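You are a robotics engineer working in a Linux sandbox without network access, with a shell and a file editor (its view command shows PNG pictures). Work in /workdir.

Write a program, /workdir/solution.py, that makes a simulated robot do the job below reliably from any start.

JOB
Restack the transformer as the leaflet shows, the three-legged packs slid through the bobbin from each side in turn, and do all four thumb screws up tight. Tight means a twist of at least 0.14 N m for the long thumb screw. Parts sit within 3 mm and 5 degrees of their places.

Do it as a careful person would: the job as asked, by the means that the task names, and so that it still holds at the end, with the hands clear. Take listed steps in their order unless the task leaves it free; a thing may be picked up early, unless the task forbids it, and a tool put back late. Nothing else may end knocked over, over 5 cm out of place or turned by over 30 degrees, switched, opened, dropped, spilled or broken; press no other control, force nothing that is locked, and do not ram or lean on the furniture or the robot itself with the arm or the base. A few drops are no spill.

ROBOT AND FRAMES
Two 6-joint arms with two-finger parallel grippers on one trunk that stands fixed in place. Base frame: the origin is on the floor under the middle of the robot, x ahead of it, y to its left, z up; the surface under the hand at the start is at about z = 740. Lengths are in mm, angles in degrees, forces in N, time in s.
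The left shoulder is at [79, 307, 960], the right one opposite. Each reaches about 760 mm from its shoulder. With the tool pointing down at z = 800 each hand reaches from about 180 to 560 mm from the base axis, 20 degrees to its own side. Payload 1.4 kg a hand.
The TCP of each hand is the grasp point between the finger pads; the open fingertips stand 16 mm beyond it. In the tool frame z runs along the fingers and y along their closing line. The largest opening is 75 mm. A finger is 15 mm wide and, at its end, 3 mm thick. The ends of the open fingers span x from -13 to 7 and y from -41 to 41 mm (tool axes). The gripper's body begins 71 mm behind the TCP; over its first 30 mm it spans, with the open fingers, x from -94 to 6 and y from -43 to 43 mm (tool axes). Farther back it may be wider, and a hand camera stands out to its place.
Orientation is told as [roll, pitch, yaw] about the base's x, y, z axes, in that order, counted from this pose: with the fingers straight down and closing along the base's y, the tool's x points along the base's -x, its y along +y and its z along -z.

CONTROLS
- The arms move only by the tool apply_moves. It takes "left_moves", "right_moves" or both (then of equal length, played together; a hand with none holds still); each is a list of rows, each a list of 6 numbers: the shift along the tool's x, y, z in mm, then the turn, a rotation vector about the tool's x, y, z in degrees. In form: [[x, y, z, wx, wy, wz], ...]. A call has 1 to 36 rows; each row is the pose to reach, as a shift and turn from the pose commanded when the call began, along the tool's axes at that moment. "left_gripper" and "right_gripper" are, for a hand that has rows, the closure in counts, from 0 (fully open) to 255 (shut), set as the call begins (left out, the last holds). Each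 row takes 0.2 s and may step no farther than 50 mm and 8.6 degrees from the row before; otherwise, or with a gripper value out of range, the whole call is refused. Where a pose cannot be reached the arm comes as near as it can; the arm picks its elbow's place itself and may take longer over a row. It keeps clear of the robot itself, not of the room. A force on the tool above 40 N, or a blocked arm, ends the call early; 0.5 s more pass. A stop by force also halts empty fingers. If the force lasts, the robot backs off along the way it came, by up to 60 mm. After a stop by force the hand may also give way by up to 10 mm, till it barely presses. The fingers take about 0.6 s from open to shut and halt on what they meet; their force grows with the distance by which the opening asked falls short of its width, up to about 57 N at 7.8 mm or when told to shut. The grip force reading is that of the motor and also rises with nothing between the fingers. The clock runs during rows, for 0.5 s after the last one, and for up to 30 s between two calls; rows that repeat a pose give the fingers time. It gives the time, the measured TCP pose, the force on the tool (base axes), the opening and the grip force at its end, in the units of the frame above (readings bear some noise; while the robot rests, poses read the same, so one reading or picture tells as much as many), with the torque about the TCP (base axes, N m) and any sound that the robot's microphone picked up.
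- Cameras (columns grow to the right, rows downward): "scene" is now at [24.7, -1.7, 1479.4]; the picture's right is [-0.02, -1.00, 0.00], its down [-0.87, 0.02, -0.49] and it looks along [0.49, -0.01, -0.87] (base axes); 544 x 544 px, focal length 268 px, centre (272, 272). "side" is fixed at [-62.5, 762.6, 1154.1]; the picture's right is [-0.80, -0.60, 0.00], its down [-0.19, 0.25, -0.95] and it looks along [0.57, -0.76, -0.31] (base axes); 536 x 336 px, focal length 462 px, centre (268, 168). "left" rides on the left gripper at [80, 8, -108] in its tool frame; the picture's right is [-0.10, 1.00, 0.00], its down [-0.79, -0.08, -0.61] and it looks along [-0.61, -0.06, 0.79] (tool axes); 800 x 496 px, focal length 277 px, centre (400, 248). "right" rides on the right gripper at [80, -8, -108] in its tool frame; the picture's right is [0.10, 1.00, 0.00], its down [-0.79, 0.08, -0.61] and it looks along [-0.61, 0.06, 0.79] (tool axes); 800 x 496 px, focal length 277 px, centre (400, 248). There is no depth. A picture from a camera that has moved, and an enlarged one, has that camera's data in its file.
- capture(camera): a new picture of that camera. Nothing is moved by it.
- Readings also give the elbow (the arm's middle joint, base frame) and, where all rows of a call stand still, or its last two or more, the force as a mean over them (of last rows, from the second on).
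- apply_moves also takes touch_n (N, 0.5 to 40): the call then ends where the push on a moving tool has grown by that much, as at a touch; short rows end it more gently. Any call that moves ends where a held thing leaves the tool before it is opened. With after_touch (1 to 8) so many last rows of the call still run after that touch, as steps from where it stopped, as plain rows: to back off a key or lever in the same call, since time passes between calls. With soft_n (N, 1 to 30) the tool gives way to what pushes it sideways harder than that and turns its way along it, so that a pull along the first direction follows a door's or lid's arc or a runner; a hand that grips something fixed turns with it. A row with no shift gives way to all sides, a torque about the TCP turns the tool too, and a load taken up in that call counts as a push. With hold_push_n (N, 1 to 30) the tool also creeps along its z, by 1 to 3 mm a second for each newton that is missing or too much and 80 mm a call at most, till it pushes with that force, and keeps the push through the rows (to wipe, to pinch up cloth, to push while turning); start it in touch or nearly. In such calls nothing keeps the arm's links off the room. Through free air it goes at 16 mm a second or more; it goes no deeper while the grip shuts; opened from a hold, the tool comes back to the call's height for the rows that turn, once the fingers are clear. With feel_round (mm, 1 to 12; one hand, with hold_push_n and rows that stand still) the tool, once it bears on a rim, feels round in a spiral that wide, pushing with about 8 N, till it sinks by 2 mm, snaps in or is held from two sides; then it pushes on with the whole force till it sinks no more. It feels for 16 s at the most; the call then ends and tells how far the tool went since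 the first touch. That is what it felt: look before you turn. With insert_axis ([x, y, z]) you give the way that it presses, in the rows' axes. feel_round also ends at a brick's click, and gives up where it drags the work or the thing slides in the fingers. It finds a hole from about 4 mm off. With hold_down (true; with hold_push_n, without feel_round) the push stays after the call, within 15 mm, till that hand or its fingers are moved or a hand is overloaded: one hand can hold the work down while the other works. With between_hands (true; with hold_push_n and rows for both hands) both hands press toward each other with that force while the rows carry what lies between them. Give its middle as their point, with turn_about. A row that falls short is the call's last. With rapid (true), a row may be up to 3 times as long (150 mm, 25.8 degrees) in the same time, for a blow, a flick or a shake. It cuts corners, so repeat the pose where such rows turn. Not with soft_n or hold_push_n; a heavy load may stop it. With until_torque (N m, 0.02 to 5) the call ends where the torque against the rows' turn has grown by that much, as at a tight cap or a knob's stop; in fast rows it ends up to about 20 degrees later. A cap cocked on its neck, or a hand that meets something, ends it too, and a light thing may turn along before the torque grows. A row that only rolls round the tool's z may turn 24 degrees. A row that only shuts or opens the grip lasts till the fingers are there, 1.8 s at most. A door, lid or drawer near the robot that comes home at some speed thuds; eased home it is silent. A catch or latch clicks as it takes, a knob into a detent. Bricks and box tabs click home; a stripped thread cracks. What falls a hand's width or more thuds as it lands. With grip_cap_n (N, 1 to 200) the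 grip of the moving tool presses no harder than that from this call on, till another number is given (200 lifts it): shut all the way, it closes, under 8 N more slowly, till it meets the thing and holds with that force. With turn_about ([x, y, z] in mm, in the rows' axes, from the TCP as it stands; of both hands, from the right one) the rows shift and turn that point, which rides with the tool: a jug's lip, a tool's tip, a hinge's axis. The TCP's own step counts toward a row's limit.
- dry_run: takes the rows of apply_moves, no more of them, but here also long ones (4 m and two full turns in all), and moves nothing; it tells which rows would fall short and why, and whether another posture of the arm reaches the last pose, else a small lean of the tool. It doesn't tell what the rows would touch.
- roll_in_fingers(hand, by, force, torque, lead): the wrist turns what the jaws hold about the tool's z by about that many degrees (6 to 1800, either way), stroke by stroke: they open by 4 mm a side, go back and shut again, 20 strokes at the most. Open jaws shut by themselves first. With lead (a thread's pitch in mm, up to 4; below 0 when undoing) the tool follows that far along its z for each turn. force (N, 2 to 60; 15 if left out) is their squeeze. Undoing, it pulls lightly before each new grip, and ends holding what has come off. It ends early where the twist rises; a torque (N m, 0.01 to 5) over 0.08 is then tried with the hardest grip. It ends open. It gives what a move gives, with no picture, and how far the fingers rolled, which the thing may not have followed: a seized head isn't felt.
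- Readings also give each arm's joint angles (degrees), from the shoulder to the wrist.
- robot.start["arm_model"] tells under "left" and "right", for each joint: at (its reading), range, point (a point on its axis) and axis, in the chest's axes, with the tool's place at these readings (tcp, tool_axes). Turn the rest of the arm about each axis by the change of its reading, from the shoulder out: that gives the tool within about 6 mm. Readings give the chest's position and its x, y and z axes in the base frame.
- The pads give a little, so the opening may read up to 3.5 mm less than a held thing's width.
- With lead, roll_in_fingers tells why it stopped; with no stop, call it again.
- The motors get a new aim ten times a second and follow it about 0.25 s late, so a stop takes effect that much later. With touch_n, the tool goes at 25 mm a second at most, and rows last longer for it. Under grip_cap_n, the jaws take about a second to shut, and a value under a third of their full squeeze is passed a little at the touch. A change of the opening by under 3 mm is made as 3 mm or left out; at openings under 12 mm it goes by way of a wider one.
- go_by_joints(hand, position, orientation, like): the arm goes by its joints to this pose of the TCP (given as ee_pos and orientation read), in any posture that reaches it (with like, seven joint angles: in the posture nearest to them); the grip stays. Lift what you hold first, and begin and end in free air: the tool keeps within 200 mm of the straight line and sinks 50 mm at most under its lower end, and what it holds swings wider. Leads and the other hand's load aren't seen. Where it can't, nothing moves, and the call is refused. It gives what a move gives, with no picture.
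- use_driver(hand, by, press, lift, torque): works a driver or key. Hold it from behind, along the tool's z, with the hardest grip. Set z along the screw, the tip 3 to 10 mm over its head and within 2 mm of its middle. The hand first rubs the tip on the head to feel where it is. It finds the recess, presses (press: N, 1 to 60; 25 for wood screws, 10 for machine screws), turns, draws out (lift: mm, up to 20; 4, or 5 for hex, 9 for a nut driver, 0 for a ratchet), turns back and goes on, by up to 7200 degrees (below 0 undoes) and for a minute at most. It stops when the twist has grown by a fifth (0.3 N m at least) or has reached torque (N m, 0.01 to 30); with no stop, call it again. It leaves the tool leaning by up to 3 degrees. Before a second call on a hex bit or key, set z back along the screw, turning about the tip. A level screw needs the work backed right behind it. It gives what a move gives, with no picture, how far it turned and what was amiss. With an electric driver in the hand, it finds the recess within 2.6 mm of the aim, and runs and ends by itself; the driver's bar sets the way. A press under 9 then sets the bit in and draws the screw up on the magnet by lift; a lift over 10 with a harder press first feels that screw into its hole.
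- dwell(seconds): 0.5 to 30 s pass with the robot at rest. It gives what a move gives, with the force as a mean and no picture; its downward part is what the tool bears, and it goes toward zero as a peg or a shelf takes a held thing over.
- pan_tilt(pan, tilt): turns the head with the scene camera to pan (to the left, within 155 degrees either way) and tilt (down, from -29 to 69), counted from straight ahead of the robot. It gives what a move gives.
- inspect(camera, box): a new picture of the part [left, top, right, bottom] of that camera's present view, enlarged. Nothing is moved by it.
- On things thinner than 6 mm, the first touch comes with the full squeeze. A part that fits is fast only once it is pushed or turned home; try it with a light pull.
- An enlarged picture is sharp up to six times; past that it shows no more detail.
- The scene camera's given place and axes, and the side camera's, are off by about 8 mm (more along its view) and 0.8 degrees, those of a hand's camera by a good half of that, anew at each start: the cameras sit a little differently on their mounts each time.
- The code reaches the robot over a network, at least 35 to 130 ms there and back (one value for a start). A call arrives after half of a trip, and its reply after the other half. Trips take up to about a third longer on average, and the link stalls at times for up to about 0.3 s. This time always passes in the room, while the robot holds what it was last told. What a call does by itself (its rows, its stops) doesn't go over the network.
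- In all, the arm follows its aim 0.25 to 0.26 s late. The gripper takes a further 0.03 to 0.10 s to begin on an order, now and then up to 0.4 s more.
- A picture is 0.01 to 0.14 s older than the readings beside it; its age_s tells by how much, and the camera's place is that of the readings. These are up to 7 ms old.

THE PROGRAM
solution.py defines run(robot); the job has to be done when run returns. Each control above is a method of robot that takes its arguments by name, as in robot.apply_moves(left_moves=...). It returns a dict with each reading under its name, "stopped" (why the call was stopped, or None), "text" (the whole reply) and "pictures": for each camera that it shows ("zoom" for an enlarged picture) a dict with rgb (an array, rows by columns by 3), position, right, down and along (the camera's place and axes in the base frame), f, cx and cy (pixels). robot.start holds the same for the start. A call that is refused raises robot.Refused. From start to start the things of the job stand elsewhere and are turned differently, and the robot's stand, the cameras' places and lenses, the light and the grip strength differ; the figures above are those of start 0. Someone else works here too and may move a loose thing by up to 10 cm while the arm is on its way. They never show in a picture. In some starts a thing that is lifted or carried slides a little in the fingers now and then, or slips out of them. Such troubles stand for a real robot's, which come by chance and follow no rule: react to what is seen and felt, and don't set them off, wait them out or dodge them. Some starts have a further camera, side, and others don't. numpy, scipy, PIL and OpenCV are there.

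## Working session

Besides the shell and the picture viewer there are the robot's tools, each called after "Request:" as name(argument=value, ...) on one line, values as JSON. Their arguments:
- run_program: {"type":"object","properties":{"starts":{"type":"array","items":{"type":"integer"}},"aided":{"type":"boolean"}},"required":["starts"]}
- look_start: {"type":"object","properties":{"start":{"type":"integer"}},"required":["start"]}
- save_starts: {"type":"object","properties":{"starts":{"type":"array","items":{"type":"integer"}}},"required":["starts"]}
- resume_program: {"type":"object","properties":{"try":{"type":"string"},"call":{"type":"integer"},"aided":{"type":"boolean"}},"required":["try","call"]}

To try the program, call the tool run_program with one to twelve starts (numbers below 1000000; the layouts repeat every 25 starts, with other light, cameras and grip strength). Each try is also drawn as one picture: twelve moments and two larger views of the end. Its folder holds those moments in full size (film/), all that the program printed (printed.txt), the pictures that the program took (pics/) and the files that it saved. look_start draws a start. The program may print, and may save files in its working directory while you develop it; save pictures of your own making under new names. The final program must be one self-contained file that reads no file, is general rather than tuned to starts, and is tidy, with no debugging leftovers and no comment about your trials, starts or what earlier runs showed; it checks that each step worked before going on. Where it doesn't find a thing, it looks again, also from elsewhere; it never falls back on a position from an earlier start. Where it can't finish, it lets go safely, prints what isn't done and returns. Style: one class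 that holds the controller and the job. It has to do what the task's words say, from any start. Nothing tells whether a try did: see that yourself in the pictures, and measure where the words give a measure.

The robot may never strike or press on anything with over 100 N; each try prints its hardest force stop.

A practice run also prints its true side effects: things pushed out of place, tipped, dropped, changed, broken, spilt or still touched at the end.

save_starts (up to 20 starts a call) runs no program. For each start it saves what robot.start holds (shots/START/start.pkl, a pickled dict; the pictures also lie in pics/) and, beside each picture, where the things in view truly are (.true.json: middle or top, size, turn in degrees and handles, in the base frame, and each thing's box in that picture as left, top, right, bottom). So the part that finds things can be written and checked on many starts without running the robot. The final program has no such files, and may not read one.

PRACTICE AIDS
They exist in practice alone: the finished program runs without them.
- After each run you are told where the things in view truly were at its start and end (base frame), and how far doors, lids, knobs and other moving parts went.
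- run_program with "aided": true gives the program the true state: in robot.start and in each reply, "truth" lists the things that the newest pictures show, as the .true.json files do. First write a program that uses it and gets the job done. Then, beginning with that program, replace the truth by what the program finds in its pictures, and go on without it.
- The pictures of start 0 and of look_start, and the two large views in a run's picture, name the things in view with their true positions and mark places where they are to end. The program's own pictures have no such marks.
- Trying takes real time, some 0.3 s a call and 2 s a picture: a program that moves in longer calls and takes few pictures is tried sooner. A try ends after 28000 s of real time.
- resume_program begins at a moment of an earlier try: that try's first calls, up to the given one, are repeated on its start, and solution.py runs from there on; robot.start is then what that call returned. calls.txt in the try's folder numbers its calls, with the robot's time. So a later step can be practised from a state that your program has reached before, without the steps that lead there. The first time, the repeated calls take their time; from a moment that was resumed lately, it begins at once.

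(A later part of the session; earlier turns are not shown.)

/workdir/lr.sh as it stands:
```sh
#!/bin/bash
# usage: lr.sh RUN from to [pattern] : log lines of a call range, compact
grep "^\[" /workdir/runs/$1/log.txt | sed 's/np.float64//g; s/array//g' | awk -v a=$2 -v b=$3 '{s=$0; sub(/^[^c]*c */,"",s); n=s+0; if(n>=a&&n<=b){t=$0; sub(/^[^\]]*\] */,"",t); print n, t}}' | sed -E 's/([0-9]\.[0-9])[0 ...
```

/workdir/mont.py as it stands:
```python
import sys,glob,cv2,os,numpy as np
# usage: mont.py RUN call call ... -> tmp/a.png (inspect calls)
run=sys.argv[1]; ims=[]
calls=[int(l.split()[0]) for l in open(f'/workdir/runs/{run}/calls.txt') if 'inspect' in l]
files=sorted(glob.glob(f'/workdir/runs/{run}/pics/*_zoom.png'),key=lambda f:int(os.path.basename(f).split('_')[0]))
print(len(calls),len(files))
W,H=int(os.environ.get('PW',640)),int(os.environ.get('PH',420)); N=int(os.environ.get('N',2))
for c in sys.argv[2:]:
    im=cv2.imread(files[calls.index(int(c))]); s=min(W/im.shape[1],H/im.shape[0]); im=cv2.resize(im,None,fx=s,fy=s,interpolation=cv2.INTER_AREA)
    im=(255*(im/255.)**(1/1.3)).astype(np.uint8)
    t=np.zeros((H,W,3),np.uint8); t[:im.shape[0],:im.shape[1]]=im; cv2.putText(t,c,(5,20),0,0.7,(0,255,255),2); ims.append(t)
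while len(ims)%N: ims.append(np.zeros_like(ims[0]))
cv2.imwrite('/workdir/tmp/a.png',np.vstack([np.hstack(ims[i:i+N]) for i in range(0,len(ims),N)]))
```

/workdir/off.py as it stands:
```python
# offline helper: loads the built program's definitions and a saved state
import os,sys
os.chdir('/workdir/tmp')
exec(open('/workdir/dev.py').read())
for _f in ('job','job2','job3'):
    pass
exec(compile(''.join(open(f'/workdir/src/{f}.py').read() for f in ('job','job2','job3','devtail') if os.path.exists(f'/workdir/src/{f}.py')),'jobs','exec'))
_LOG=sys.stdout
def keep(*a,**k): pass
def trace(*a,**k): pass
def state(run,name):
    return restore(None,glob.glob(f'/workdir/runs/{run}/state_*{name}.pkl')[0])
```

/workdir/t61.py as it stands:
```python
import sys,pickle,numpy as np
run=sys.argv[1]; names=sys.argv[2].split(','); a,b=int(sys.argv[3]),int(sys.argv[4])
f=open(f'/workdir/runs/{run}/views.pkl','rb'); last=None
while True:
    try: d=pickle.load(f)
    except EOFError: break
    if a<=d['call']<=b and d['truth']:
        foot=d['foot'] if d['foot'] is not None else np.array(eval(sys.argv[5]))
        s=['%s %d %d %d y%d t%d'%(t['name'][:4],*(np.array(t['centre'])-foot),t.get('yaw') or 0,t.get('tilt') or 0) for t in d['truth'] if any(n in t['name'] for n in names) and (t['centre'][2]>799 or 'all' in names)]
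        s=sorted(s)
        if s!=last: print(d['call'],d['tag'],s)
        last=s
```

```bash
cd /workdir; W=200 ./lr.sh 043_start24 330 600 "STEP|ASIDE|SOUND|TROUB|gripped|SQUARE|squeezed|found|placed|TRUTH" | cut -c1-210 | head -60
```

```text
335 squeezed 54.9 22.1 ['woun 0 0 17 y90 t0', 'thre 0 5 12 y90 t0', 'thre 0 -5 20 y-90 t0', 'stra 0 -22 28 y-90 t0', 'thre 0 6 28 y90 t0']
338 placed bobbin 0.7 156 [-0.3 0.2 0.1]
338 STEP bracket left 1.3 [107.5 291.6 -22.1 -2.6 -3.0 40.5] [8. 59. 64. 32. 81. -32.] [-24. 40. 85. 32. 82. -23.]
346 gripped 1.3 54.9
360 TRUTH ['stra 1 22 20 y90 t0', 'clam 3 24 39 y90 t0']
360 placed bracket 0.4 156 [3.4 -0.5 0.1]
362 gripped 1.3 55.2
371 TRUTH ['stra 1 22 20 y90 t0', 'clam -2 25 39 y90 t0']
371 placed bracket 0.5 166 [-0.9 0.8 0.0]
371 ASIDE bracket right 3.5 [-65.2 -410.3 -33.6 -0.6 0.4 12.9] [-3. 37. 108. 25. 86. -18.] [44. 46. 87. 36. 85. -17.]
380 gripped 1.4 54.7
388 STEP bracket left 1.7 [-126.5 -74.3 -22. 0. 0. 60. ] [-37. 43. 93. 39. 118. 81.] [-31. 46. 76. 35. 79. -29.]
396 gripped 1.3 55.1
410 TRUTH ['stra 0 -22 28 y-90 t0', 'clam 1 -24 39 y-90 t0']
410 placed bracket 0.5 140 [1.8 0.1 0.0]
410 SQUARE left [-22. 53. 73. 40. 121. 64.] [-0. -12.9 12.6 109.1 109.1 -31.3 ]
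419 squeezed 66.1 22.5 ['woun 0 0 17 y90 t0', 'thre 0 5 12 y90 t0', 'thre 0 -5 20 y-90 t0', 'stra 0 -22 28 y-90 t0', 'thre 0 6 28 y90 t0', 'clam 0 -24 39 y-90 t0']
422 placed bracket 0.4 123 [0.7 -0.6 -0.3]
422 SQUARE left [-20. 52. 73. 44. 114. 68.] [-0. 24.6 12.8 114.0 114.0 -24.2]
433 squeezed 66.1 22.3 ['woun 0 0 17 y90 t0', 'thre 0 6 12 y90 t0', 'thre 0 -5 20 y-90 t0', 'stra 0 -22 28 y-90 t0', 'thre 0 6 28 y90 t0', 'clam 1 -24 39 y-90 t0']
436 placed bracket 0.2 169 [-0.5 2.0 0.4]
436 SQUARE left [-27. 44. 80. 33. 81. -26.] [-5.0 0. 51.8 0. 156. 0. ]
443 placed bracket 0.4 130 [1. -0.1 -0.6]
443 placed bracket 0.2 147 [-2.3 0.1 0.2]
444 placed bracket 0.2 147 [-2.5 0.0 0.1]
453 found bracket 0.7 [-2.1 29.2 1.1 -92.8 0.8 1.3 ] 0 -0.2 1
453 ASIDE bracket left 7.3 [-2.1 29.2 1.1 -92.8 0.8 1.3 ] [-10. 51. 84. 34. 141. 74.] [-47. 53. 76. 50. 91. 73.]
462 gripped 65.2 55.0
470 STEP bracket left 1.4 [-105.7 -73.5 -22. 0. 0. -60. ] [-39. 44. 91. 27. 98. 20.] [-23. 46. 74. 42. 85. -23.]
477 gripped 1.3 54.8
493 TRUTH ['stra 0 21 20 y91 t0', 'clam 0 23 39 y90 t0']
493 placed bracket 0.4 133 [0.3 -1.0 0.2]
493 SQUARE left [-20. 52. 72. 46. 114. 68.] [-0. 24.6 12.8 114.0 114.0 -24.2]
504 squeezed 66.1 21.9 ['woun 0 0 17 y90 t0', 'thre 0 5 12 y91 t0', 'thre 0 -11 20 y-90 t0', 'thre 0 5 28 y91 t0', 'clam 0 23 39 y90 t0']
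507 placed bracket 0.5 170 [0.0 -1.4 -0.0]
507 SQUARE left [-27. 44. 80. 34. 81. -26.] [-5.0 0. 51.8 0. 156. 0. ]
514 placed bracket 0.1 129 [0.6 1.3 -0.9]
515 placed bracket 0.1 125 [-1.4 4.6 -0.5]
524 found bracket 0.6 [-0.8 -38.9 -9.2 -0.1 6.2 -175.3] 0 -0.2 1
524 found thumb screw 0.5 [190.5 -206.7 -24.5 68.5 61.2 -77.5 ] 0 0.6 1
524 found thumb screw 0.5 [191.0 -85.6 -24.7 -68.6 64.6 74.2] 0 -1 0
524 STEP bracket left 2.0 [-0.8 -38.9 -9.2 -0.1 6.2 -175.3] [-34. 55. 68. 37. 73. -35.] [-31. 46. 76. 35. 79. -29.]
534 gripped 1.1 54.9
548 TRUTH ['stra 2 -24 33 y90 t132', 'clam 3 -26 31 y-90 t0']
548 placed bracket 0.3 140 [2.7 -0.6 -0.3]
548 TROUBLE a bracket doesn't lie in its place ['woun 0 0 17 y91 t0', 'stra -116 -81 -17 y-8 t90', 'thre 0 -8 4 y-89 t0', 'stra 0 -27 12 y-91 t0', 'thre 0 5 12 y91 t0', 'stra 0 21 20 y91 t0', 'thre 0 
594 TROUBLE a bracket is nowhere to be seen ['woun 0 0 17 y91 t0', 'stra -116 -81 -17 y-8 t90', 'thre 0 -8 4 y-89 t0', 'stra 0 -27 12 y-91 t0', 'thre 0 5 12 y91 t0', 'stra 0 21 20 y91 t0', 'thre 0 -11
```

```bash
cd /workdir; W=200 ./lr.sh 043_start14 360 640 "STEP|ASIDE|SOUND|TROUB|gripped|SQUARE|squeezed|found br|placed|TRUTH|lower|pushed" | cut -c1-150 | head -70; python3 t61.py 043_start14 all,clam 400 640 | cut -c1-100 | head -20
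```

```text
362 gripped 1.6 50.9
380 TROUBLE a bracket doesn't come to its place ['woun 0 0 17 y-90 t0', 'stra 0 22 20 y90 t0', 'thre 0 -6 20 y-90 t0', 'stra -1 -23 28 y-90 t0', 'thre
400 found bracket 0.7 [3.4 310.1 -21.5 -0.3 -0.6 -9. ] 0 -1 1
400 STEP bracket left 0.4 [3.4 310.1 -21.5 -0.3 -0.6 -9. ] [14. 44. 92. 46. 93. 22.] [-24. 45. 77. 61. 92. -25.]
408 gripped 1.6 50.8
423 TRUTH ['stra 0 22 20 y90 t0', 'clam -1 23 39 y90 t0']
423 placed bracket 0.4 148 [-0.6 -0.3 -0.1]
423 STEP bracket right 1.9 [-109.3 -89.6 -20.1 6.1 -0.4 -58.9] [45. 30. 116. 22. 64. -75.] [47. 46. 75. 42. 105. 45.]
431 gripped 1.3 51.2
451 TRUTH ['stra -1 -23 28 y-90 t0', 'clam 0 -24 39 y-90 t0']
451 placed bracket 0.5 148 [0.7 0.6 -0.0]
451 SQUARE left [-35. 48. 81. 50. 99. 54.] [-0. -17.7 12.4 123.1 123.1 -8.6]
462 squeezed 66.0 25.7 ['woun 0 0 17 y-90 t0', 'thre 0 -6 20 y-90 t0', 'stra -1 -23 28 y-90 t0', 'thre 0 5 28 y90 t0', 'thre 0 5 12 y90 t0', 'clam 1 -
465 placed bracket 0.4 128 [0.7 -0.1 -0.3]
465 SQUARE left [-33. 48. 83. 53. 93. 56.] [0. 19.5 11.7 127.2 127.2 0. ]
475 squeezed 66.0 25.3 ['woun 0 0 17 y-90 t0', 'thre 0 -6 20 y-90 t0', 'stra 0 -23 28 y-90 t0', 'thre 0 5 28 y90 t0', 'thre 0 5 12 y90 t0', 'clam 1 -2
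478 placed bracket 0.4 193 [-0.9 -0.0 0.0]
478 SQUARE left [-29. 43. 81. 53. 89. -29.] [-1.7 0. 51.4 0. 172. 0. ]
485 placed bracket 0.4 134 [0.8 0.0 -0.0]
485 placed bracket 0.4 147 [-0.0 -0.2 0.4]
489 squeezed 61.6 7.7 ['woun 0 -1 17 y-90 t0', 'thre 0 -6 20 y-90 t0', 'stra 0 -23 28 y-90 t0', 'thre 0 5 28 y90 t0', 'thre 0 5 12 y90 t0', 'clam 1 -2
492 placed bracket 0.4 134 [1.2 -0.0 0.1]
492 placed bracket 0.4 123 [-0.4 -1.1 -0.1]
492 STEP thumb screw right 1.4 [-50.3 -291.5 -10.6 13.9 79.6 -17.0] [8. 43. 99. 50. 81. 28.] [37. 30. 124. -39. 67. -10.]
501 gripped 16.4 50.3
507 placed bracket 0.4 290 [0.9 0.4 -0.2]
511 placed bracket 0.4 292 [0.9 0.3 -0.1]
514 placed bracket 0.4 289 [0.8 0.3 -0.1]
516 lower 0 -16 16.1 15.8 [28.3 -20.8 31.8] [27.8 -21.5]
519 lower 1 -16 16.0 16.3 [28.6 -20.8 32.2] [27.8 -21.4]
522 lower 2 -16 16.2 15.9 [28.8 -20.1 31.8] [28.0 -20.7]
525 lower 3 -16 16.0 16.9 [30.8 -21.9 32.9] [29.8 -22.8]
528 lower 4 -16 16.5 15.7 [31.1 -19.4 31.6] [30.1 -20.2 ]
533 placed bracket 0.3 271 [4. 0.6 0.9]
535 placed bracket 0.2 285 [-0.9 0.5 0.9]
535 TROUBLE a bracket doesn't show in its place ['woun 0 0 17 y-89 t0', 'stra 0 22 20 y90 t0', 'thre 0 -6 20 y-90 t0', 'stra 0 -23 28 y-89 t0', 'thre 
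555 SQUARE left [-29. 42. 81. 53. 89. -30.] [-1.7 0. 51.4 0. 172. 0. ]
562 placed bracket 0.2 137 [3.8 -1.2 -0.1]
563 placed bracket 0.2 154 [4.2 -1.4 0.1]
572 STEP bracket left 2.6 [4.9 -22.4 31.6 0.7 -0.7 -175.5] [-34. 39. 87. 44. 82. -38.] [-35. 38. 88. 43. 83. -34.]
579 gripped 1.3 51.1
595 TRUTH ['stra 0 -23 28 y-90 t0', 'clam 0 -24 39 y-90 t0']
595 placed bracket 0.4 140 [0.6 0.4 0.2]
595 SQUARE left [-34. 48. 81. 50. 99. 54.] [-0. -17.7 12.4 123.1 123.1 -8.6]
603 squeezed 66.0 25.0 ['woun 0 0 17 y-89 t0', 'thre 0 -6 20 y-90 t0', 'stra 0 -23 28 y-90 t0', 'thre 0 5 28 y90 t0', 'thre 0 5 12 y90 t0', 'clam 0 -2
606 placed bracket 0.4 128 [0.1 0.2 0.0]
606 SQUARE left [-29. 43. 81. 53. 89. -30.] [-1.7 0. 51.4 0. 172. 0. ]
614 placed bracket 0.4 135 [0.5 0.2 0.3]
614 placed bracket 0.4 147 [-0.6 -0.5 0.7]
618 squeezed 61.6 8.8 ['woun 0 0 17 y-89 t0', 'thre 0 -6 20 y-90 t0', 'stra 0 -23 28 y-90 t0', 'thre 0 5 28 y90 t0', 'thre 0 5 12 y90 t0', 'clam 0 -24
621 placed bracket 0.4 136 [0.4 0.4 0.6]
621 placed bracket 0.4 124 [-0.6 -0.7 0.3]
621 STEP thumb screw right 2.3 [-125.1 -306.0 -12.5 -10.0 82.6 10.8] [17. 33. 117. 43. 87. 3.] [32. 34. 119. -36. 48. -19.]
629 gripped 16.4 51.3
635 placed bracket 0.3 291 [0.2 0.3 1.2]
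638 placed bracket 0.4 294 [0.2 0.3 1.2]
400 notice ['clam -107 -89 -15 y30 t0', 'clam 4 312 -15 y81 t0']
412 work ['clam -107 -89 -15 y30 t0', 'clam 0 30 62 y90 t1']
414 work ['clam -107 -89 -15 y30 t0', 'clam 1 30 48 y90 t1']
417 work ['clam -107 -89 -15 y30 t0', 'clam 1 26 40 y90 t1']
419 work ['clam -107 -89 -15 y30 t0', 'clam 0 24 40 y90 t1']
423 left ['clam -1 23 39 y90 t0', 'clam -107 -89 -15 y30 t0']
435 work ['clam -1 -33 61 y-90 t0', 'clam -1 23 39 y90 t0']
437 work ['clam -1 -31 47 y-90 t0', 'clam -1 23 39 y90 t0']
440 work ['clam -1 23 39 y90 t0', 'clam 1 -26 39 y-90 t0']
445 work ['clam -1 24 39 y90 t0', 'clam 1 -25 41 y-90 t0']
447 work ['clam -1 24 39 y90 t0', 'clam 0 -25 40 y-90 t0']
451 left ['clam -1 24 39 y90 t0', 'clam 0 -24 39 y-90 t0']
471 over ['clam -1 24 39 y90 t0', 'clam 1 -24 39 y-90 t0']
492 pressed ['clam -1 23 39 y90 t0', 'clam 1 -24 39 y-90 t0']
518 work ['clam -1 23 39 y90 t0', 'clam 1 -24 39 y-89 t1']
524 work ['clam -1 23 39 y91 t0', 'clam 1 -24 39 y-89 t1']
527 work ['clam -1 23 39 y91 t0', 'clam 2 -24 39 y-89 t0']
530 work ['clam -1 23 39 y91 t0', 'clam 4 -25 39 y-86 t0']
533 work ['clam -1 23 39 y91 t0', 'clam 4 -25 39 y-85 t0']
583 work ['clam -1 23 39 y91 t0', 'clam -5 -33 60 y-90 t1']
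```

```bash
cd /workdir; cat src/kin.py | sed -n 60,144p; sed -n 300,410p src/vis.py
```

```text
    """Tool poses for joint angles (both arms counted as the right one is), or the joints' places."""
    q = np.moveaxis(np.asarray(q, float), -1, 0)
    R = joint_turns(2, q[0])
    shoulder = np.array([60.0, 300.0 * SIDE[hand], 960.0]) + R @ [20, 0, 0]
    elbow = shoulder + R @ joint_turns(1, q[1]) @ [0, 0, 264]
    forearm = elbow + R @ joint_turns(1, q[1] + q[2] - 90) @ [245, 0, 60]
    R = R @ joint_turns(1, q[1] + q[2] + q[3] - 180)
    wrist = forearm + R @ [0, 0, -74]
    if links:
        return np.array([shoulder, elbow, forearm, wrist])
    R = R @ joint_turns(0, 90 - q[4]) @ joint_turns(2, -q[5]) @ DOWN
    T = np.zeros(R.shape[:-2] + (4, 4))
    T[..., :3, :3], T[..., :3, 3], T[..., 3, 3] = R, wrist + R @ [44, 0, 166.3], 1
    return T


def inverse(hand, T):
    """Joint angles for tool poses; beyond reach the elbow angle falls under its limit."""
    R = T[..., :3, :3]
    w = T[..., :3, 3] - R @ [44, 0, 166.3] - [60, 300 * SIDE[hand], 960]
    q0 = np.degrees(np.arctan2(w[..., 1], w[..., 0]))
    M = joint_turns(2, -q0) @ R @ DOWN
    side = np.arcsin(np.clip(M[..., 1, 2], -1, 1))
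    pitch = np.arctan2(M[..., 0, 2], M[..., 2, 2])
    roll = np.arctan2(-M[..., 1, 0], M[..., 1, 1])
    r, z = np.hypot(w[..., 0], w[..., 1]) + 74 * np.sin(pitch) - 20, w[..., 2] + 74 * np.cos(pitch)
    fore = np.hypot(245, 60)
    c = (r * r + z * z - 264 ** 2 - fore ** 2) / (2 * 264 * fore)
    bend = np.arccos(np.clip(c, -1, 1))
    q1 = np.degrees(np.arctan2(r, z) - np.arctan2(fore * np.sin(bend), 264 + fore * np.cos(bend)))
    q2 = np.degrees(bend + np.arctan2(60, 245)) - 100 * np.maximum(c - 1, 0)
    return np.stack([q0, q1, q2, np.degrees(pitch) + 180 - q1 - q2, 90 + np.degrees(side), np.degrees(roll)], -1)


def trunk_gap(q):
    """How far the hand, as a few balls, is from the robot's trunk and from the arm's own base."""
    T = forward("right", q)
    x, y, z = np.moveaxis(T[..., None, :3, 3] + HAND_BALLS[:, :3] @ np.swapaxes(T[..., :3, :3], -1, -2), -1, 0)
    trunk = np.hypot(np.maximum(x - 171, 0), np.maximum(z - 857, 0))
    base = np.hypot(np.maximum(np.hypot(x - 60, y + 300) - 72, 0), np.maximum(z - 1100, 0))
    return (np.minimum(trunk, base) - HAND_BALLS[:, 3]).min(-1)


def reserve(q):
    """Degrees left to the nearest joint limit; a nearly straight elbow, or a hand near the trunk, counts as near."""
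    limits = np.minimum(q - LIMITS[:, 0], LIMITS[:, 1] - q).min(-1)
    return np.minimum(limits, np.minimum((q[..., 2] - 24) / 2, trunk_gap(q) / 5))


def strain(q):
    return 4 * np.exp(-reserve(q) / 8)


def read_pose(reply, hand):
    R = Rot.from_euler("xyz", reply[hand + "_orientation"], degrees=True).as_matrix() @ DOWN
    return pose(R, reply[hand + "_ee_pos"])


def closure(hand, opening):
    return {hand + "_gripper": int(round(np.clip(255 * (1 - opening / 75), 0, 255)))}


def tool(yaw, pitch=0.0, roll=0.0, p=(0, 0, 0)):
    """A tool pose; a pitch under zero leans the wrist toward the hand camera's side."""
    return pose(turn("z", yaw) @ turn("y", pitch) @ turn("x", roll) @ DOWN, p)


def shifted(T, d):
    T = np.array(T)
    T[..., :3, 3] += d
    return T


def lifted(T, dz):
    return shifted(T, [0, 0, dz])


def between(A, B, share):
    return pose(from_rotvec(share * rotvec(B[:3, :3] @ A[:3, :3].T)) @ A[:3, :3], A[:3, 3] + share * (B[:3, 3] - A[:3, 3]))


ERROR_SPREAD = np.r_[12, 12, 3, 0.1, 0.1, 0.7, np.tile(np.r_[0.8, 1.2, 1.2, 2.5, 2.5, 2.5, 4, 4, 6, 0.6, 0.6, 0.6, 0.6, 0.6, 0.6, 0.6], 2)]
JOINT_PLAY = np.array([0.1, 0.05, 0.05, 0.1, 0.12, 0.25])
BACKLASH, LAG = 0.17, np.array([0.25, 0.27, 0.15, 0.44, 0.55, 0.53])
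SLACK_LIMIT = np.array([0.5, 0.8, 1.4, 1.4, 1.2, 1.2])
        fit = max(fit, refine(model, shifted(fit["T"], shift), views, spread, prior, (1.0, 0.6, 0.4, 0.3)), key=evidence)
    return fit


def coarse_maps(view, scale):
    """The picture shrunk, as edge strengths in eight directions."""
    key = ("coarse", scale)
    if key not in view["cache"]:
        small = cv2.resize(view["rgb"], None, fx=scale, fy=scale, interpolation=cv2.INTER_AREA)
        gx, gy = slopes(small, 0.7)
        maps = []
        for a in np.arange(8) * np.pi / 8:
            across = np.linalg.norm(gx * np.float32(np.cos(a)) + gy * np.float32(np.sin(a)), axis=2)
            along = np.linalg.norm(gy * np.float32(np.cos(a)) - gx * np.float32(np.sin(a)), axis=2)
            maps.append(cv2.GaussianBlur(strength(np.maximum(across - 0.8 * along, 0)), (0, 0), 0.7))
        view["cache"][key] = maps
    return view["cache"][key]


def shifted_sum(maps, which, uv, weight, radius):
    """Weighted sum of map values at the points, for every shift within the radius."""
    h, w = maps[0].shape
    total = np.zeros((2 * radius + 1, 2 * radius + 1), np.float32)
    for k, (u, v), gain in zip(which, np.round(uv).astype(int).tolist(), weight.tolist()):
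        u0, u1, v0, v1 = max(u - radius, 0), min(u + radius + 1, w), max(v - radius, 0), min(v + radius + 1, h)
        if u1 > u0 and v1 > v0:
            total[v0 - v + radius:v1 - v + radius, u0 - u + radius:u1 - u + radius] += gain * maps[k][v0:v1, u0:u1]
    return total


def outline_mask(view, solids, scale=1.0):
    h, w = view["rgb"].shape[:2]
    mask = np.zeros((int(round(h * scale)), int(round(w * scale))), np.uint8)
    for corners, _ in solids:
        uv, depth = project(view, corners)
        if depth.min() > 5:
            cv2.fillConvexPoly(mask, cv2.convexHull(np.round(((uv + 0.5) * scale - 0.5) * 8).astype(np.int32)), 1, shift=3)
    return mask


def scale_for(view, point, grain):
    """The shrinking that leaves about grain mm a pixel at the point, and the pixels a mm that remain."""
    per_mm = view["f"] / max(project(view, point)[1], 40)
    scale = float(min(1.0, 2 ** (np.round(2 * np.log2(1 / (grain * per_mm))) / 2)))
    return scale, per_mm * scale


def colour_map(view, colour, scale):
    """How much each pixel looks like the colour, from 0 to 1, compared with the wood."""
    if (colour, scale) not in view["cache"]:
        small = cv2.GaussianBlur(cv2.resize(view["rgb"], None, fx=scale, fy=scale, interpolation=cv2.INTER_AREA), (0, 0), 0.8)
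        red, blue, light = np.moveaxis(tints(small) - view["cast"], -1, 0)
        plain = np.clip((0.17 - red + blue) / 0.1, 0, 1)
        grey, dark = (blue - red - 0.08) / 0.16, (-light - 0.45) / 0.45
        maps = {"blue": (blue - red - 0.5) / 0.25, "brass": (-blue - 0.12) / 0.15 * np.clip((0.28 - red) / 0.1, 0, 1),
                "coil": (red - blue - 0.35) / 0.2, "steel": np.maximum(grey, dark * plain) * (blue - red < 0.75)}
        view["cache"][colour, scale] = np.clip(maps[colour], 0, 1).astype(np.float32)
    return view["cache"][colour, scale]


def colour_shares(model, T, view, scale, radius):
    """How much of the model's colour there is inside its outline and round that, for every shift within the radius."""
    corners = move(T, model["painted"])
    free = 1 - outline_mask(view, [item for item in view["cover"] if item[0][:, 2].max() > corners[..., 2].mean()], scale)
    inside = outline_mask(view, [(c, None) for c in corners], scale)
    border = cv2.dilate(inside, np.ones((9, 9), np.uint8)) - cv2.dilate(inside, np.ones((3, 3), np.uint8))
    shares = []
    for mask in (inside, border):
        uv = np.argwhere(mask * free)[:, ::-1]
        uv = uv[::len(uv) // 60 + 1]
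        shares.append(shifted_sum([colour_map(view, model["colour"], scale)], [0] * len(uv), uv, np.full(len(uv), 1 / (len(uv) + 3)), radius))
    return shares


def search(model, guesses, view, radius, level=False, grain=0.6, keep=3):
    """Slides each guessed pose over the picture, by up to radius mm; gives the best poses."""
    scale, per_mm = scale_for(view, guesses[0][:3, 3], grain)
    maps, r = coarse_maps(view, scale), int(radius * per_mm) + 1
    grid = np.arange(-r, r + 1) / r
    cost = 0.04 * (grid[:, None] ** 2 + grid[None, :] ** 2)
    found = []
    for T in guesses:
        E = seen_edges(model, T, view)
        if len(E) < 12:
            continue
        E = E[::len(E) // 200 + 1]
        _, uv, normal, _ = edge_geometry(view, T, E)
        which = np.round(np.arctan2(normal[:, 1], normal[:, 0]) * 8 / np.pi).astype(int) % 8
        score = shifted_sum(maps, which, (uv + 0.5) * scale - 0.5, E[:, 12] / (E[:, 12].sum() + 10), r) - cost
        if level and "colour" in model:
            inside, border = colour_shares(model, T, view, scale, r)
            score = score + 0.3 * (inside - 0.6 * border)
        for _ in range(2):
            v, u = np.unravel_index(score.argmax(), score.shape)
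            centre, depth = project(view, T[:3, 3])
            at = centre + np.array([u - r, v - r]) / scale
            p = on_level(view, at, T[2, 3]) if level else view["T"][:3, 3] + ray_of(view, at) * depth
            found.append((float(score[v, u]), pose(T[:3, :3], p)))
            score[max(v - 3, 0):v + 4, max(u - 3, 0):u + 4] = -1
    return [T for _, T in sorted(found, key=lambda item: -item[0])[:keep]]


def blobs(view, colour, size, point, known=()):
    """Pixels where patches of the colour, about size mm across, are densest, the densest first."""
    scale, per_mm = scale_for(view, point, 1.5)
    image = colour_map(view, colour, scale) * (1 - outline_mask(view, view["cover"] + list(known), scale))
    sigma = 0.3 * size * per_mm
    image = cv2.GaussianBlur(image, (0, 0), sigma) - 0.7 * cv2.GaussianBlur(image, (0, 0), 2.5 * sigma)
    peaks = np.argwhere((image >= cv2.dilate(image, np.ones((int(2 * sigma) | 1,) * 2, np.uint8))) & (image > 0.08))
    peaks = peaks[np.argsort(-image[tuple(peaks.T)])]
    return (peaks[:, ::-1] + 0.5) / scale - 0.5
```

```bash
cd /workdir; cat t62.py; W=200 ./lr.sh 043_start18 440 660 "STEP|ASIDE|TROUB|gripped|found th|options" | cut -c1-150 | head -50
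```

```text
exec(open('/workdir/off.py').read())
import pickle
log=lambda *a:None
def last_state(run):
    job=restore(None,sorted(glob.glob(f'/workdir/runs/{run}/state_*.pkl'))[-1])
    v=views(run,'look')[-1]
    job.things=[dict(t,kind=KINDS[t['kind']]) for t in v['things']]
    return job
if __name__=='__main__':
  for run in sys.argv[1:]:
    job=last_state(run); step=job.next_step()
    print(run, job.foot_pose()[:3,3].round(), step['poses'][0,:3,3])
    for t in job.things:
        if not t['placed']: print('  ',t['kind']['name'],twist(t['T'],ORIGIN).round(1))
    for t in job.loose(step['kind']):
        picks,widths,costs=grip_options(t['kind'],t['T'],False); world=job.surroundings(without=t)
        for hand in SIDE:
            q=job.joints_for(hand,picks); able=reserve(q)>4
            pc=job.place_costs(hand,step['poses'][:,None]@(inv(t['T'])@picks),step)
            rooms=[min(job.room_at(hand,hand_bulk(min(int(w)+6,75)),shifted(P,d*way_out(P)),world,6) for d in (0,14,34)) for P,w in zip(picks[able],widths[able])]
            print(t['T'][:2,3].round(),hand,'picks',len(picks),'able',able.sum(),'placeable',np.isfinite(pc[:,able]).sum(),'room',np.round(max(rooms,default=-99),1), 'n room', sum(r>1.2 for r in rooms))
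440 gripped 16.0 57.8
448 options [(2.4)]
448 STEP thumb screw right 2.4 [-110.2 -90.4 -11.4 -83.2 48.0 95.8] [58. 62. 61. 63. 99. -60.] [34. 55. 74. -5. 38. -28.]
455 gripped 16.2 58.2
481 options []
481 options [(9.5)]
481 ASIDE thumb screw right 8.5 [192.1 -196.3 -24.7 69.4 64.1 -74.9] [25. 72. 47. 20. 110. 21.] [51. 45. 87. 31. 91. -8.]
485 found thumb screw 0.5 [166.9 -103.3 -24.4 -32.1 94.6 27.7] 0 0.4 1
485 options []
485 options [(9.3)]
485 ASIDE thumb screw left 8.3 [166.9 -103.3 -24.4 -32.1 94.6 27.7] [-21. 74. 43. 26. 114. 23.] [-44. 31. 114. 22. 101. 81.]
490 options []
490 options []
490 options []
495 found thumb screw 0.5 [159.9 -37.9 -24.4 -60.8 65.2 69.1] 1 -1 1
496 found thumb screw 0.5 [156.3 -39.3 -22.4 -61.7 62.2 73.3] 1 -1 2
496 found thumb screw 0.5 [168. -97.8 -23.9 -28.1 103.6 21.1] 1 -1 2
496 found thumb screw 0.5 [187.0 -198.5 -21.5 65.4 58.4 -78.2] 1 -1 2
496 TROUBLE no hand can take a thumb screw ['woun 0 0 17 y-90 t0', 'stra 0 -22 12 y-90 t0', 'thre -1 5 28 y90 t0', 'stra -1 22 20 y-90 t0', 'thre 0 6 
506 found thumb screw 0.6 [157.5 -38.8 -23.4 -60.2 64.4 70.6] 1 -1 2
506 found thumb screw 0.5 [191.1 -204.1 -24.4 67.3 61.1 -77.3] 1 -1 1
506 found thumb screw 0.5 [190.0 52.0 -24.8 81.5 57.3 -85.2 ] 0 -1 1
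506 found thumb screw 0.4 [191.2 134.0 -24.7 80.4 55.7 -86.7 ] 0 -1 0
506 options [(10.2)]
506 options [(10.2), (9.5)]
506 ASIDE thumb screw left 8.5 [190.0 52.0 -24.8 81.5 57.3 -85.2 ] [-7. 65. 61. 27. 85. -78.] [-44. 47. 86. 44. 89. 18.]
511 options []
511 options []
511 options []
513 found thumb screw 0.5 [167.5 -98.4 -24.5 -29.5 93.3 26.0] 1 -1 1
514 found thumb screw 0.5 [166.7 -98. -24.5 -31.4 92.8 27.9] 1 -1 2
514 TROUBLE no hand can take a thumb screw ['woun 0 0 17 y-90 t0', 'stra 0 -22 12 y-90 t0', 'thre -1 5 28 y90 t0', 'stra -1 22 20 y-90 t0', 'thre 0 6 
524 found thumb screw 0.6 [157.0 -39.0 -22.8 -60.1 63.7 71.3] 2 -1 2
524 found thumb screw 0.5 [190.8 -204.1 -24.0 67.2 60.7 -77.6] 1 -1 2
524 found thumb screw 0.5 [190.1 52.0 -24.9 81.7 57.7 -84.7] 1 -1 2
524 found thumb screw 0.4 [191.2 134.0 -24.7 80.4 55.9 -86.5] 0 -1 2
524 options [(5.8)]
524 STEP thumb screw left 5.8 [191.2 134.0 -24.7 80.4 55.9 -86.5] [-11. 76. 38. 52. 78. 100.] [-8. 20. 151. -56. 125. 16.]
538 found thumb screw 0.6 [157.2 -38.9 -23.1 -60.2 64.1 71.0] 2 -1 2
538 found thumb screw 0.5 [190.8 -204.1 -24.0 67.2 60.7 -77.6] 1 -1 2
538 found thumb screw 0.5 [191.2 134.0 -24.7 80.4 55.8 -86.6] 1 -1 2
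540 found thumb screw 0.6 [159.1 -43.2 -24.5 -60.4 66.8 67.6] 2 -1 2
540 found thumb screw 0.5 [165.1 -102.5 -23.9 -35.3 101.8 26.6] 1 0.3 2
543 found thumb screw 0.5 [201.4 75.1 -22.9 72.7 55.1 -85.5] 0 -1 2
543 found thumb screw 0.5 [207.5 158.8 -24.4 -118.5 0.0 135.4] 0 -1 1
543 options [(6.7), (6.2)]
543 options [(6.7), (6.2), (8.1), (4.9)]
543 ASIDE thumb screw left 3.9 [207.5 158.8 -24.4 -118.5 0.0 135.4] [-2. 63. 67. 10. 88. 1.] [-37. 27. 135. -19. 105. 20.]
557 found thumb screw 0.6 [157.6 -38.8 -23.5 -60.2 64.5 70.6 ] 2 -1 2
557 found thumb screw 0.5 [191.4 -195.4 -24.6 67.7 63.1 -75.4] 1 -1 2
```

```bash
cd /workdir; W=200 ./lr.sh 043_start19 560 790 "STEP|ASIDE|TROUB|gripped|found th|options" | cut -c1-150 | head -30; echo; W=200 ./lr.sh 043_start23 500 780 "STEP|ASIDE|TROUB|gripped|found th|options" | cut -c1-150 | head -60
```

```text
582 options []
582 options [(9.1)]
582 ASIDE thumb screw right 8.1 [191.6 -204.2 -24.5 67.7 63. -75.5] [4. 73. 47. 19. 99. 1.] [51. 50. 82. 42. 94. -69.]
595 gripped 0.0 35.4
597 options []
597 options [(10.0)]
597 ASIDE thumb screw right 8.0 [189.2 -204.2 -24.5 66.3 63.5 -74.5 ] [4. 72. 49. 18. 98. 0.] [51. 50. 81. 43. 93. -69.]
604 found thumb screw 0.5 [213.8 -203.2 -24.6 69.0 63.4 -75.5] 1 -1 1
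608 found thumb screw 0.5 [185.5 203.7 -24.6 -70.0 62.7 75.6] 0 -1 1
608 options []
608 options [(11.1)]
608 ASIDE thumb screw left 10.1 [185.5 203.7 -24.6 -70.0 62.7 75.6] [-13. 76. 40. 28. 115. 70.] [-35. 46. 88. 45. 121. 80.]
617 found thumb screw 0.5 [185.5 203.7 -24.7 -70.0 62.8 75.5] 1 -1 1
621 found thumb screw 0.5 [166. 23.1 -24.6 25.5 92.4 -23.5 ] 0 -1 1
621 options []
621 options []
621 options []
624 found thumb screw 0.6 [165.8 23.8 -24.4 25.3 95.8 -21.8] 1 -1 1
624 TROUBLE no hand can take a thumb screw ['woun 0 0 17 y90 t0', 'stra 0 22 4 y-90 t0', 'thre 0 -5 4 y-90 t0', 'stra 0 -22 12 y90 t0', 'thre 0 6 12 y
629 options []
629 options []
629 options []
632 TROUBLE no hand can take a thumb screw ['woun 0 0 17 y90 t0', 'stra 0 22 4 y-90 t0', 'thre 0 -5 4 y-90 t0', 'stra 0 -22 12 y90 t0', 'thre 0 6 12 y
637 found thumb screw 0.5 [185.5 203.7 -24.6 -70.0 62.7 75.6] 1 -1 1
640 found thumb screw 0.5 [185.5 203.7 -24.6 -70.0 62.7 75.6] 1 -1 1
644 found thumb screw 0.5 [165.4 23.3 -24.3 25.5 92.4 -23.4] 2 -1 1
647 found thumb screw 0.5 [163.1 23.6 -23.9 36.5 102.7 -27.2] 2 -1 1
665 TROUBLE a thumb screw is nowhere to be seen ['woun 0 0 17 y90 t0', 'stra 0 22 4 y-90 t0', 'thre 0 -5 4 y-90 t0', 'stra 0 -22 12 y90 t0', 'thre 0 6
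670 found thumb screw 0.5 [185.5 203.7 -24.6 -70.0 62.7 75.6] 0 -1 1
670 options []

551 options [(2.9)]
551 STEP thumb screw right 2.9 [66.1 -210.9 -12.4 74.2 56.4 -84.5] [5. 63. 59. 53. 78. 110.] [29. 39. 111. -36. 75. -7.]
561 gripped 16.4 56.7
587 options []
587 options [(9.8)]
587 ASIDE thumb screw right 8.8 [127.3 -50.7 -11.4 45.5 71.8 -53.4] [24. 76. 35. 42. 98. 84.] [48. 58. 65. 47. 96. 17.]
596 gripped 0.0 41.2
598 options []
598 options [(8.8)]
598 ASIDE thumb screw right 6.8 [121.8 -47.6 -6.6 41.7 67.9 -53.4] [24. 76. 34. 43. 96. 80.] [31. 44. 92. 47. 93. 91.]
603 found thumb screw 0.5 [182.9 -155.1 -24.1 69.5 59.1 -79.8] 0 -1 1
603 options []
603 options [(12.0)]
603 ASIDE thumb screw right 11.0 [182.9 -155.1 -24.1 69.5 59.1 -79.8] [21. 78. 36. 24. 115. 18.] [54. 54. 72. 45. 92. -64.]
610 found thumb screw 0.5 [196.6 -206.5 -24.5 69.9 61.3 -77.7] 0 -1 1
610 found thumb screw 0.5 [196.5 -85.6 -24.5 -69.8 60.7 79.3 ] 0 0.9 0
610 options []
610 options [(11.0)]
610 ASIDE thumb screw right 10.0 [196.6 -206.5 -24.5 69.9 61.3 -77.7] [15. 79. 32. 27. 108. 14.] [55. 55. 71. 46. 95. -64.]
622 gripped 0.0 43.7
624 options []
624 options [(10.8)]
624 ASIDE thumb screw right 8.8 [189.6 -204.5 -24.5 66.8 62.5 -75.4] [15. 76. 39. 22. 106. 10.] [55. 55. 71. 46. 95. -64.]
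636 gripped 0.0 43.4
638 options []
638 options [(12.4)]
638 ASIDE thumb screw right 9.4 [210.9 -203.9 -24.7 69.5 65.0 -73.9] [14. 79. 35. 20. 105. 10.] [54. 52. 76. 42. 92. -66.]
644 options []
644 options []
644 options []
648 found thumb screw 0.5 [153.1 144.3 -17.1 -51.1 75.7 53.8] 1 -1 1
648 found thumb screw 0.5 [184.1 90.8 -24.6 64.7 65.8 -71.0] 0 -1 1
654 found thumb screw 0.5 [210.8 -120.7 -22.8 -70.5 56.8 83.3] 0 -1 1
655 found thumb screw 0.5 [217.9 -208.2 -24.7 65.5 66.6 -70.5] 1 1.3 1
655 TROUBLE no hand can take a thumb screw ['woun 0 0 17 y-90 t0', 'stra 0 22 4 y-90 t0', 'thre 0 -5 4 y-90 t0', 'stra 0 -22 12 y-90 t0', 'thre 0 5 12
660 found thumb screw 0.6 [166.2 -7.5 -23.8 30.9 106.2 -20.7] 0 -1 2
660 found thumb screw 0.5 [152.9 140.7 -14.8 -56.4 70.6 62.3] 1 -1 1
660 options []
660 options []
660 options []
667 found thumb screw 0.5 [165.8 -2.6 -24.4 33.4 93.8 -29.2] 1 -1 3
667 TROUBLE no hand can take a thumb screw ['woun 0 0 17 y-90 t0', 'stra 0 22 4 y-90 t0', 'thre 0 -5 4 y-90 t0', 'stra 0 -22 12 y-90 t0', 'thre 0 5 12
672 found thumb screw 0.6 [166.5 -6.7 -24.6 34.1 91.1 -30.5] 1 -1 3
672 found thumb screw 0.5 [160.7 142.3 -23.7 -55.2 81.2 51.9 ] 1 -1 2
672 options []
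672 options []
672 options []
675 found thumb screw 0.5 [167.0 -7.6 -24.4 33.9 93.0 -29.9] 2 -1 3
675 TROUBLE no hand can take a thumb screw ['woun 0 0 17 y-90 t0', 'stra 0 22 4 y-90 t0', 'thre 0 -5 4 y-90 t0', 'stra 0 -22 12 y-90 t0', 'thre 0 5 12
680 found thumb screw 0.6 [166.5 -6.8 -24.6 34.1 90.8 -30.6] 2 -1 3
680 found thumb screw 0.5 [155.5 141.2 -17.9 -55.3 74.6 57.5] 1 -1 3
683 found thumb screw 0.6 [166.5 -6.7 -24.6 34.1 91.2 -30.4] 2 -1 3
683 found thumb screw 0.5 [153.1 141.3 -15.0 -58.1 69.9 63.7] 1 -1 3
685 found thumb screw 0.6 [135.4 -176.3 -11.8 -84.6 27.1 121.3] 0 -1 3
685 options []
685 options []
685 options []
688 found thumb screw 0.6 [166.3 -14.2 -23.8 28.8 106.3 -20.6 ] 2 -1 3
688 found thumb screw 0.6 [136.8 -176.6 -11.8 -85.0 28.0 120.4] 1 -1 3
688 found thumb screw 0.4 [219.3 -209.9 -24.5 63.4 64.3 -72.0] 1 -1 2
```

```bash
cd /workdir; ls shots | tr '\n' ' '; cat dev.py; cat t67.py
```

```text
0 1 10 11 2 3 4 5 6 7 8 9 import sys,pickle,os,time,glob
for _f in ('kin','vis','parts','arm'):
    if os.path.exists(f'/workdir/src/{_f}.py'): exec(compile(open(f'/workdir/src/{_f}.py').read(),_f,'exec'))
from PIL import Image
np.set_printoptions(precision=2,suppress=True,linewidth=200)
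def load(run):
    D=pickle.load(open(f'/workdir/runs/{run}/data.pkl','rb'))
    for d in D: d['pic']['rgb']=cv2.imdecode(d['pic']['rgb'],1)
    return D
def show(ims,cols=2,scale=1.0,out='/workdir/tmp/a.png'):
    ims=[cv2.resize(i,None,fx=scale,fy=scale,interpolation=cv2.INTER_AREA if scale<1 else cv2.INTER_CUBIC) for i in ims]
    ims=[np.dstack([i]*3) if i.ndim==2 else i for i in ims]
    w=max(i.shape[1] for i in ims);h=max(i.shape[0] for i in ims)
    m=np.zeros((h*((len(ims)+cols-1)//cols),w*cols,3),np.uint8)
    for k,i in enumerate(ims): m[(k//cols)*h:(k//cols)*h+i.shape[0],(k%cols)*w:(k%cols)*w+i.shape[1]]=i
    Image.fromarray(m).save(out)
def draw(view,items,img=None,others=(),gain=1.0):
    img=(255*(view['rgb']/255.)**(1/gain)).astype(np.uint8) if img is None else img
    for k,(m,T) in enumerate(items):
        E=seen_edges(m,T,view)
        for u,v in project(view,move(T,E[:,:3]))[0]:
            cv2.circle(img,(int(u*16),int(v*16)),14,[(0,255,0),(255,0,255),(0,255,255),(255,0,0)][k%4],-1,cv2.LINE_AA,4)
    return img
def ortho(view,T,x,y,res=10,grid=0):
    u,v=np.meshgrid(np.arange(x[0],x[1],1/res),np.arange(y[1],y[0],-1/res))
    img=sample(view['rgb'],project(view,move(T,np.dstack([u,v,0*u])))[0])
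    if grid:
        for a in np.arange(np.ceil(x[0]/grid)*grid,x[1],grid):
            for b in np.arange(np.ceil(y[0]/grid)*grid,y[1],grid):
                cv2.circle(img,(int(round((a-x[0])*res)),int(round((y[1]-b)*res))),2 if a==0 or b==0 else 1,(0,255,0) if a%10==0 and b%10==0 else (255,0,255),-1)
    return img
def fit_shape(build,par,free,groups,spread,reaches=(1.2,0.8,0.5,0.3,0.3),others=()):
    """groups: list of [views,T]"""
    par=dict(par)
    for reach in reaches:
        M=build(**par); Ms=[build(**{**par,k:par[k]+1e-4}) for k in free]
        H=np.eye(len(free))*0.05; g=np.zeros(len(free)); ms=[]
        for G in groups:
            f=refine(M,G[1],G[0],spread,reaches=(reach,reach)); G[1]=T=f['T']; ms.append(f['match'])
            Js=[];ys=[];ws=[]
            for v in G[0]:
                E=seen_edges(M,T,v); Es=[seen_edges(m,T,v) for m in Ms]
                if not len(E) or any(len(e)!=len(E) for e in Es): continue
                P,uv,n,depth=edge_geometry(v,T,E); sc=v['f']/depth
                off,firm=edge_offsets(v,uv,n,max(reach*np.median(sc),1.5))
                lat=np.c_[n,-((uv-v['c'])*n).sum(1)/v['f']]@v['T'][:3,:3].T
                J=np.c_[lat,np.radians(np.cross(P-T[:3,3],lat)),np.array([np.clip(((move(T,e[:,:3])-P)*lat).sum(1)/1e-4,-3,3) for e in Es]).T]
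                y=off/sc; Js.append(J);ys.append(y);ws.append(firm*E[:,12]/(1+(y/(0.5*reach))**2)**2)
            if not Js: continue
            J=np.vstack(Js);y=np.concatenate(ys);w=np.concatenate(ws)
            A=J.T@(J*w[:,None]);b=J.T@(w*y);A[:6,:6]+=np.diag(0.1/np.array(spread)**2)
            K=A[6:,:6]@np.linalg.inv(A[:6,:6]); H+=A[6:,6:]-K@A[:6,6:]; g+=b[6:]-K@b[:6]
        d=np.linalg.solve(H,g)
        for k,x in zip(free,d): par[k]+=x
    print({k:round(float(par[k]),2) for k in free},'match',np.round(np.mean(ms),3))
    return par
def views(run,tag=None):
    out=[]
    with open(f'/workdir/runs/{run}/views.pkl','rb') as f:
        while True:
            try: d=pickle.load(f)
            except EOFError: break
            d['n']=len(out); out.append(d)
    out=[d for d in out if tag is None or d['tag'].startswith(tag)]
    for d in out: d['rgb']=cv2.imdecode(d['rgb'],1); d['cache']={}
    return out
exec(open('/workdir/off.py').read())
import time
L=[]
def log(*a):
    if a[0]=='  found': L.append('%s %.2f %s'%(a[1][:5],a[2],np.r_[a[3][:3].round().astype(int)]))
for run in sys.argv[1:]:
    job=state(run,'p1'); v=views(run,'notice')[0]; v['cache']={}
    job.things=[]; job.rails=[]; job.ghosts=[]; L.clear(); t0=time.time()
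    job.discover(v,KINDS)
    foot=v['foot']; tr=[(t['name'],np.array(t['centre'])-foot) for t in (v['truth'] or []) if 'board' not in t['name'] and 'foot' not in t['name']] if foot is not None else []
    bad=[]
    for t in job.things:
        c=move(t['T'],(0,0,-27 if t['kind'] is SCREW else 0)); d=min([np.linalg.norm((p-c)[:2]) for n,p in tr],default=0)
        if d>9 or (t['kind']['rails'] and t['T'][2,2]<0.98): bad.append((t['kind']['name'],c.round(),round(d)))
    print(run,[job.missing(k) for k in KINDS],'bad',bad,'far',[l for l in L if int(l.split('[')[1].split()[0])>170],round(time.time()-t0))
```

```bash
cd /workdir; grep inspect runs/043_start18/calls.txt | awk '$1>480 && $1<512 {printf "%s ", $1}'; N=3 PW=530 PH=340 python3 mont.py 043_start18 485 490 495 496 511 513
```

```text
481 484 485 489 492 493 495 496 499 500 501 502 503 504 505 506 509 511 261 261Traceback (most recent call last):
  File "/workdir/mont.py", line 9, in <module>
    im=cv2.imread(files[calls.index(int(c))]); s=min(W/im.shape[1],H/im.shape[0]); im=cv2.resize(im,None,fx=s,fy=s,interpolation=cv2.INTER_AREA)
                        ~~~~~~~~~~~^^^^^^^^
ValueError: 490 is not in list
```

```bash
cd /workdir; N=2 PW=760 PH=460 python3 mont.py 043_start18 484 485 495 509
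```

```text
261 261
```

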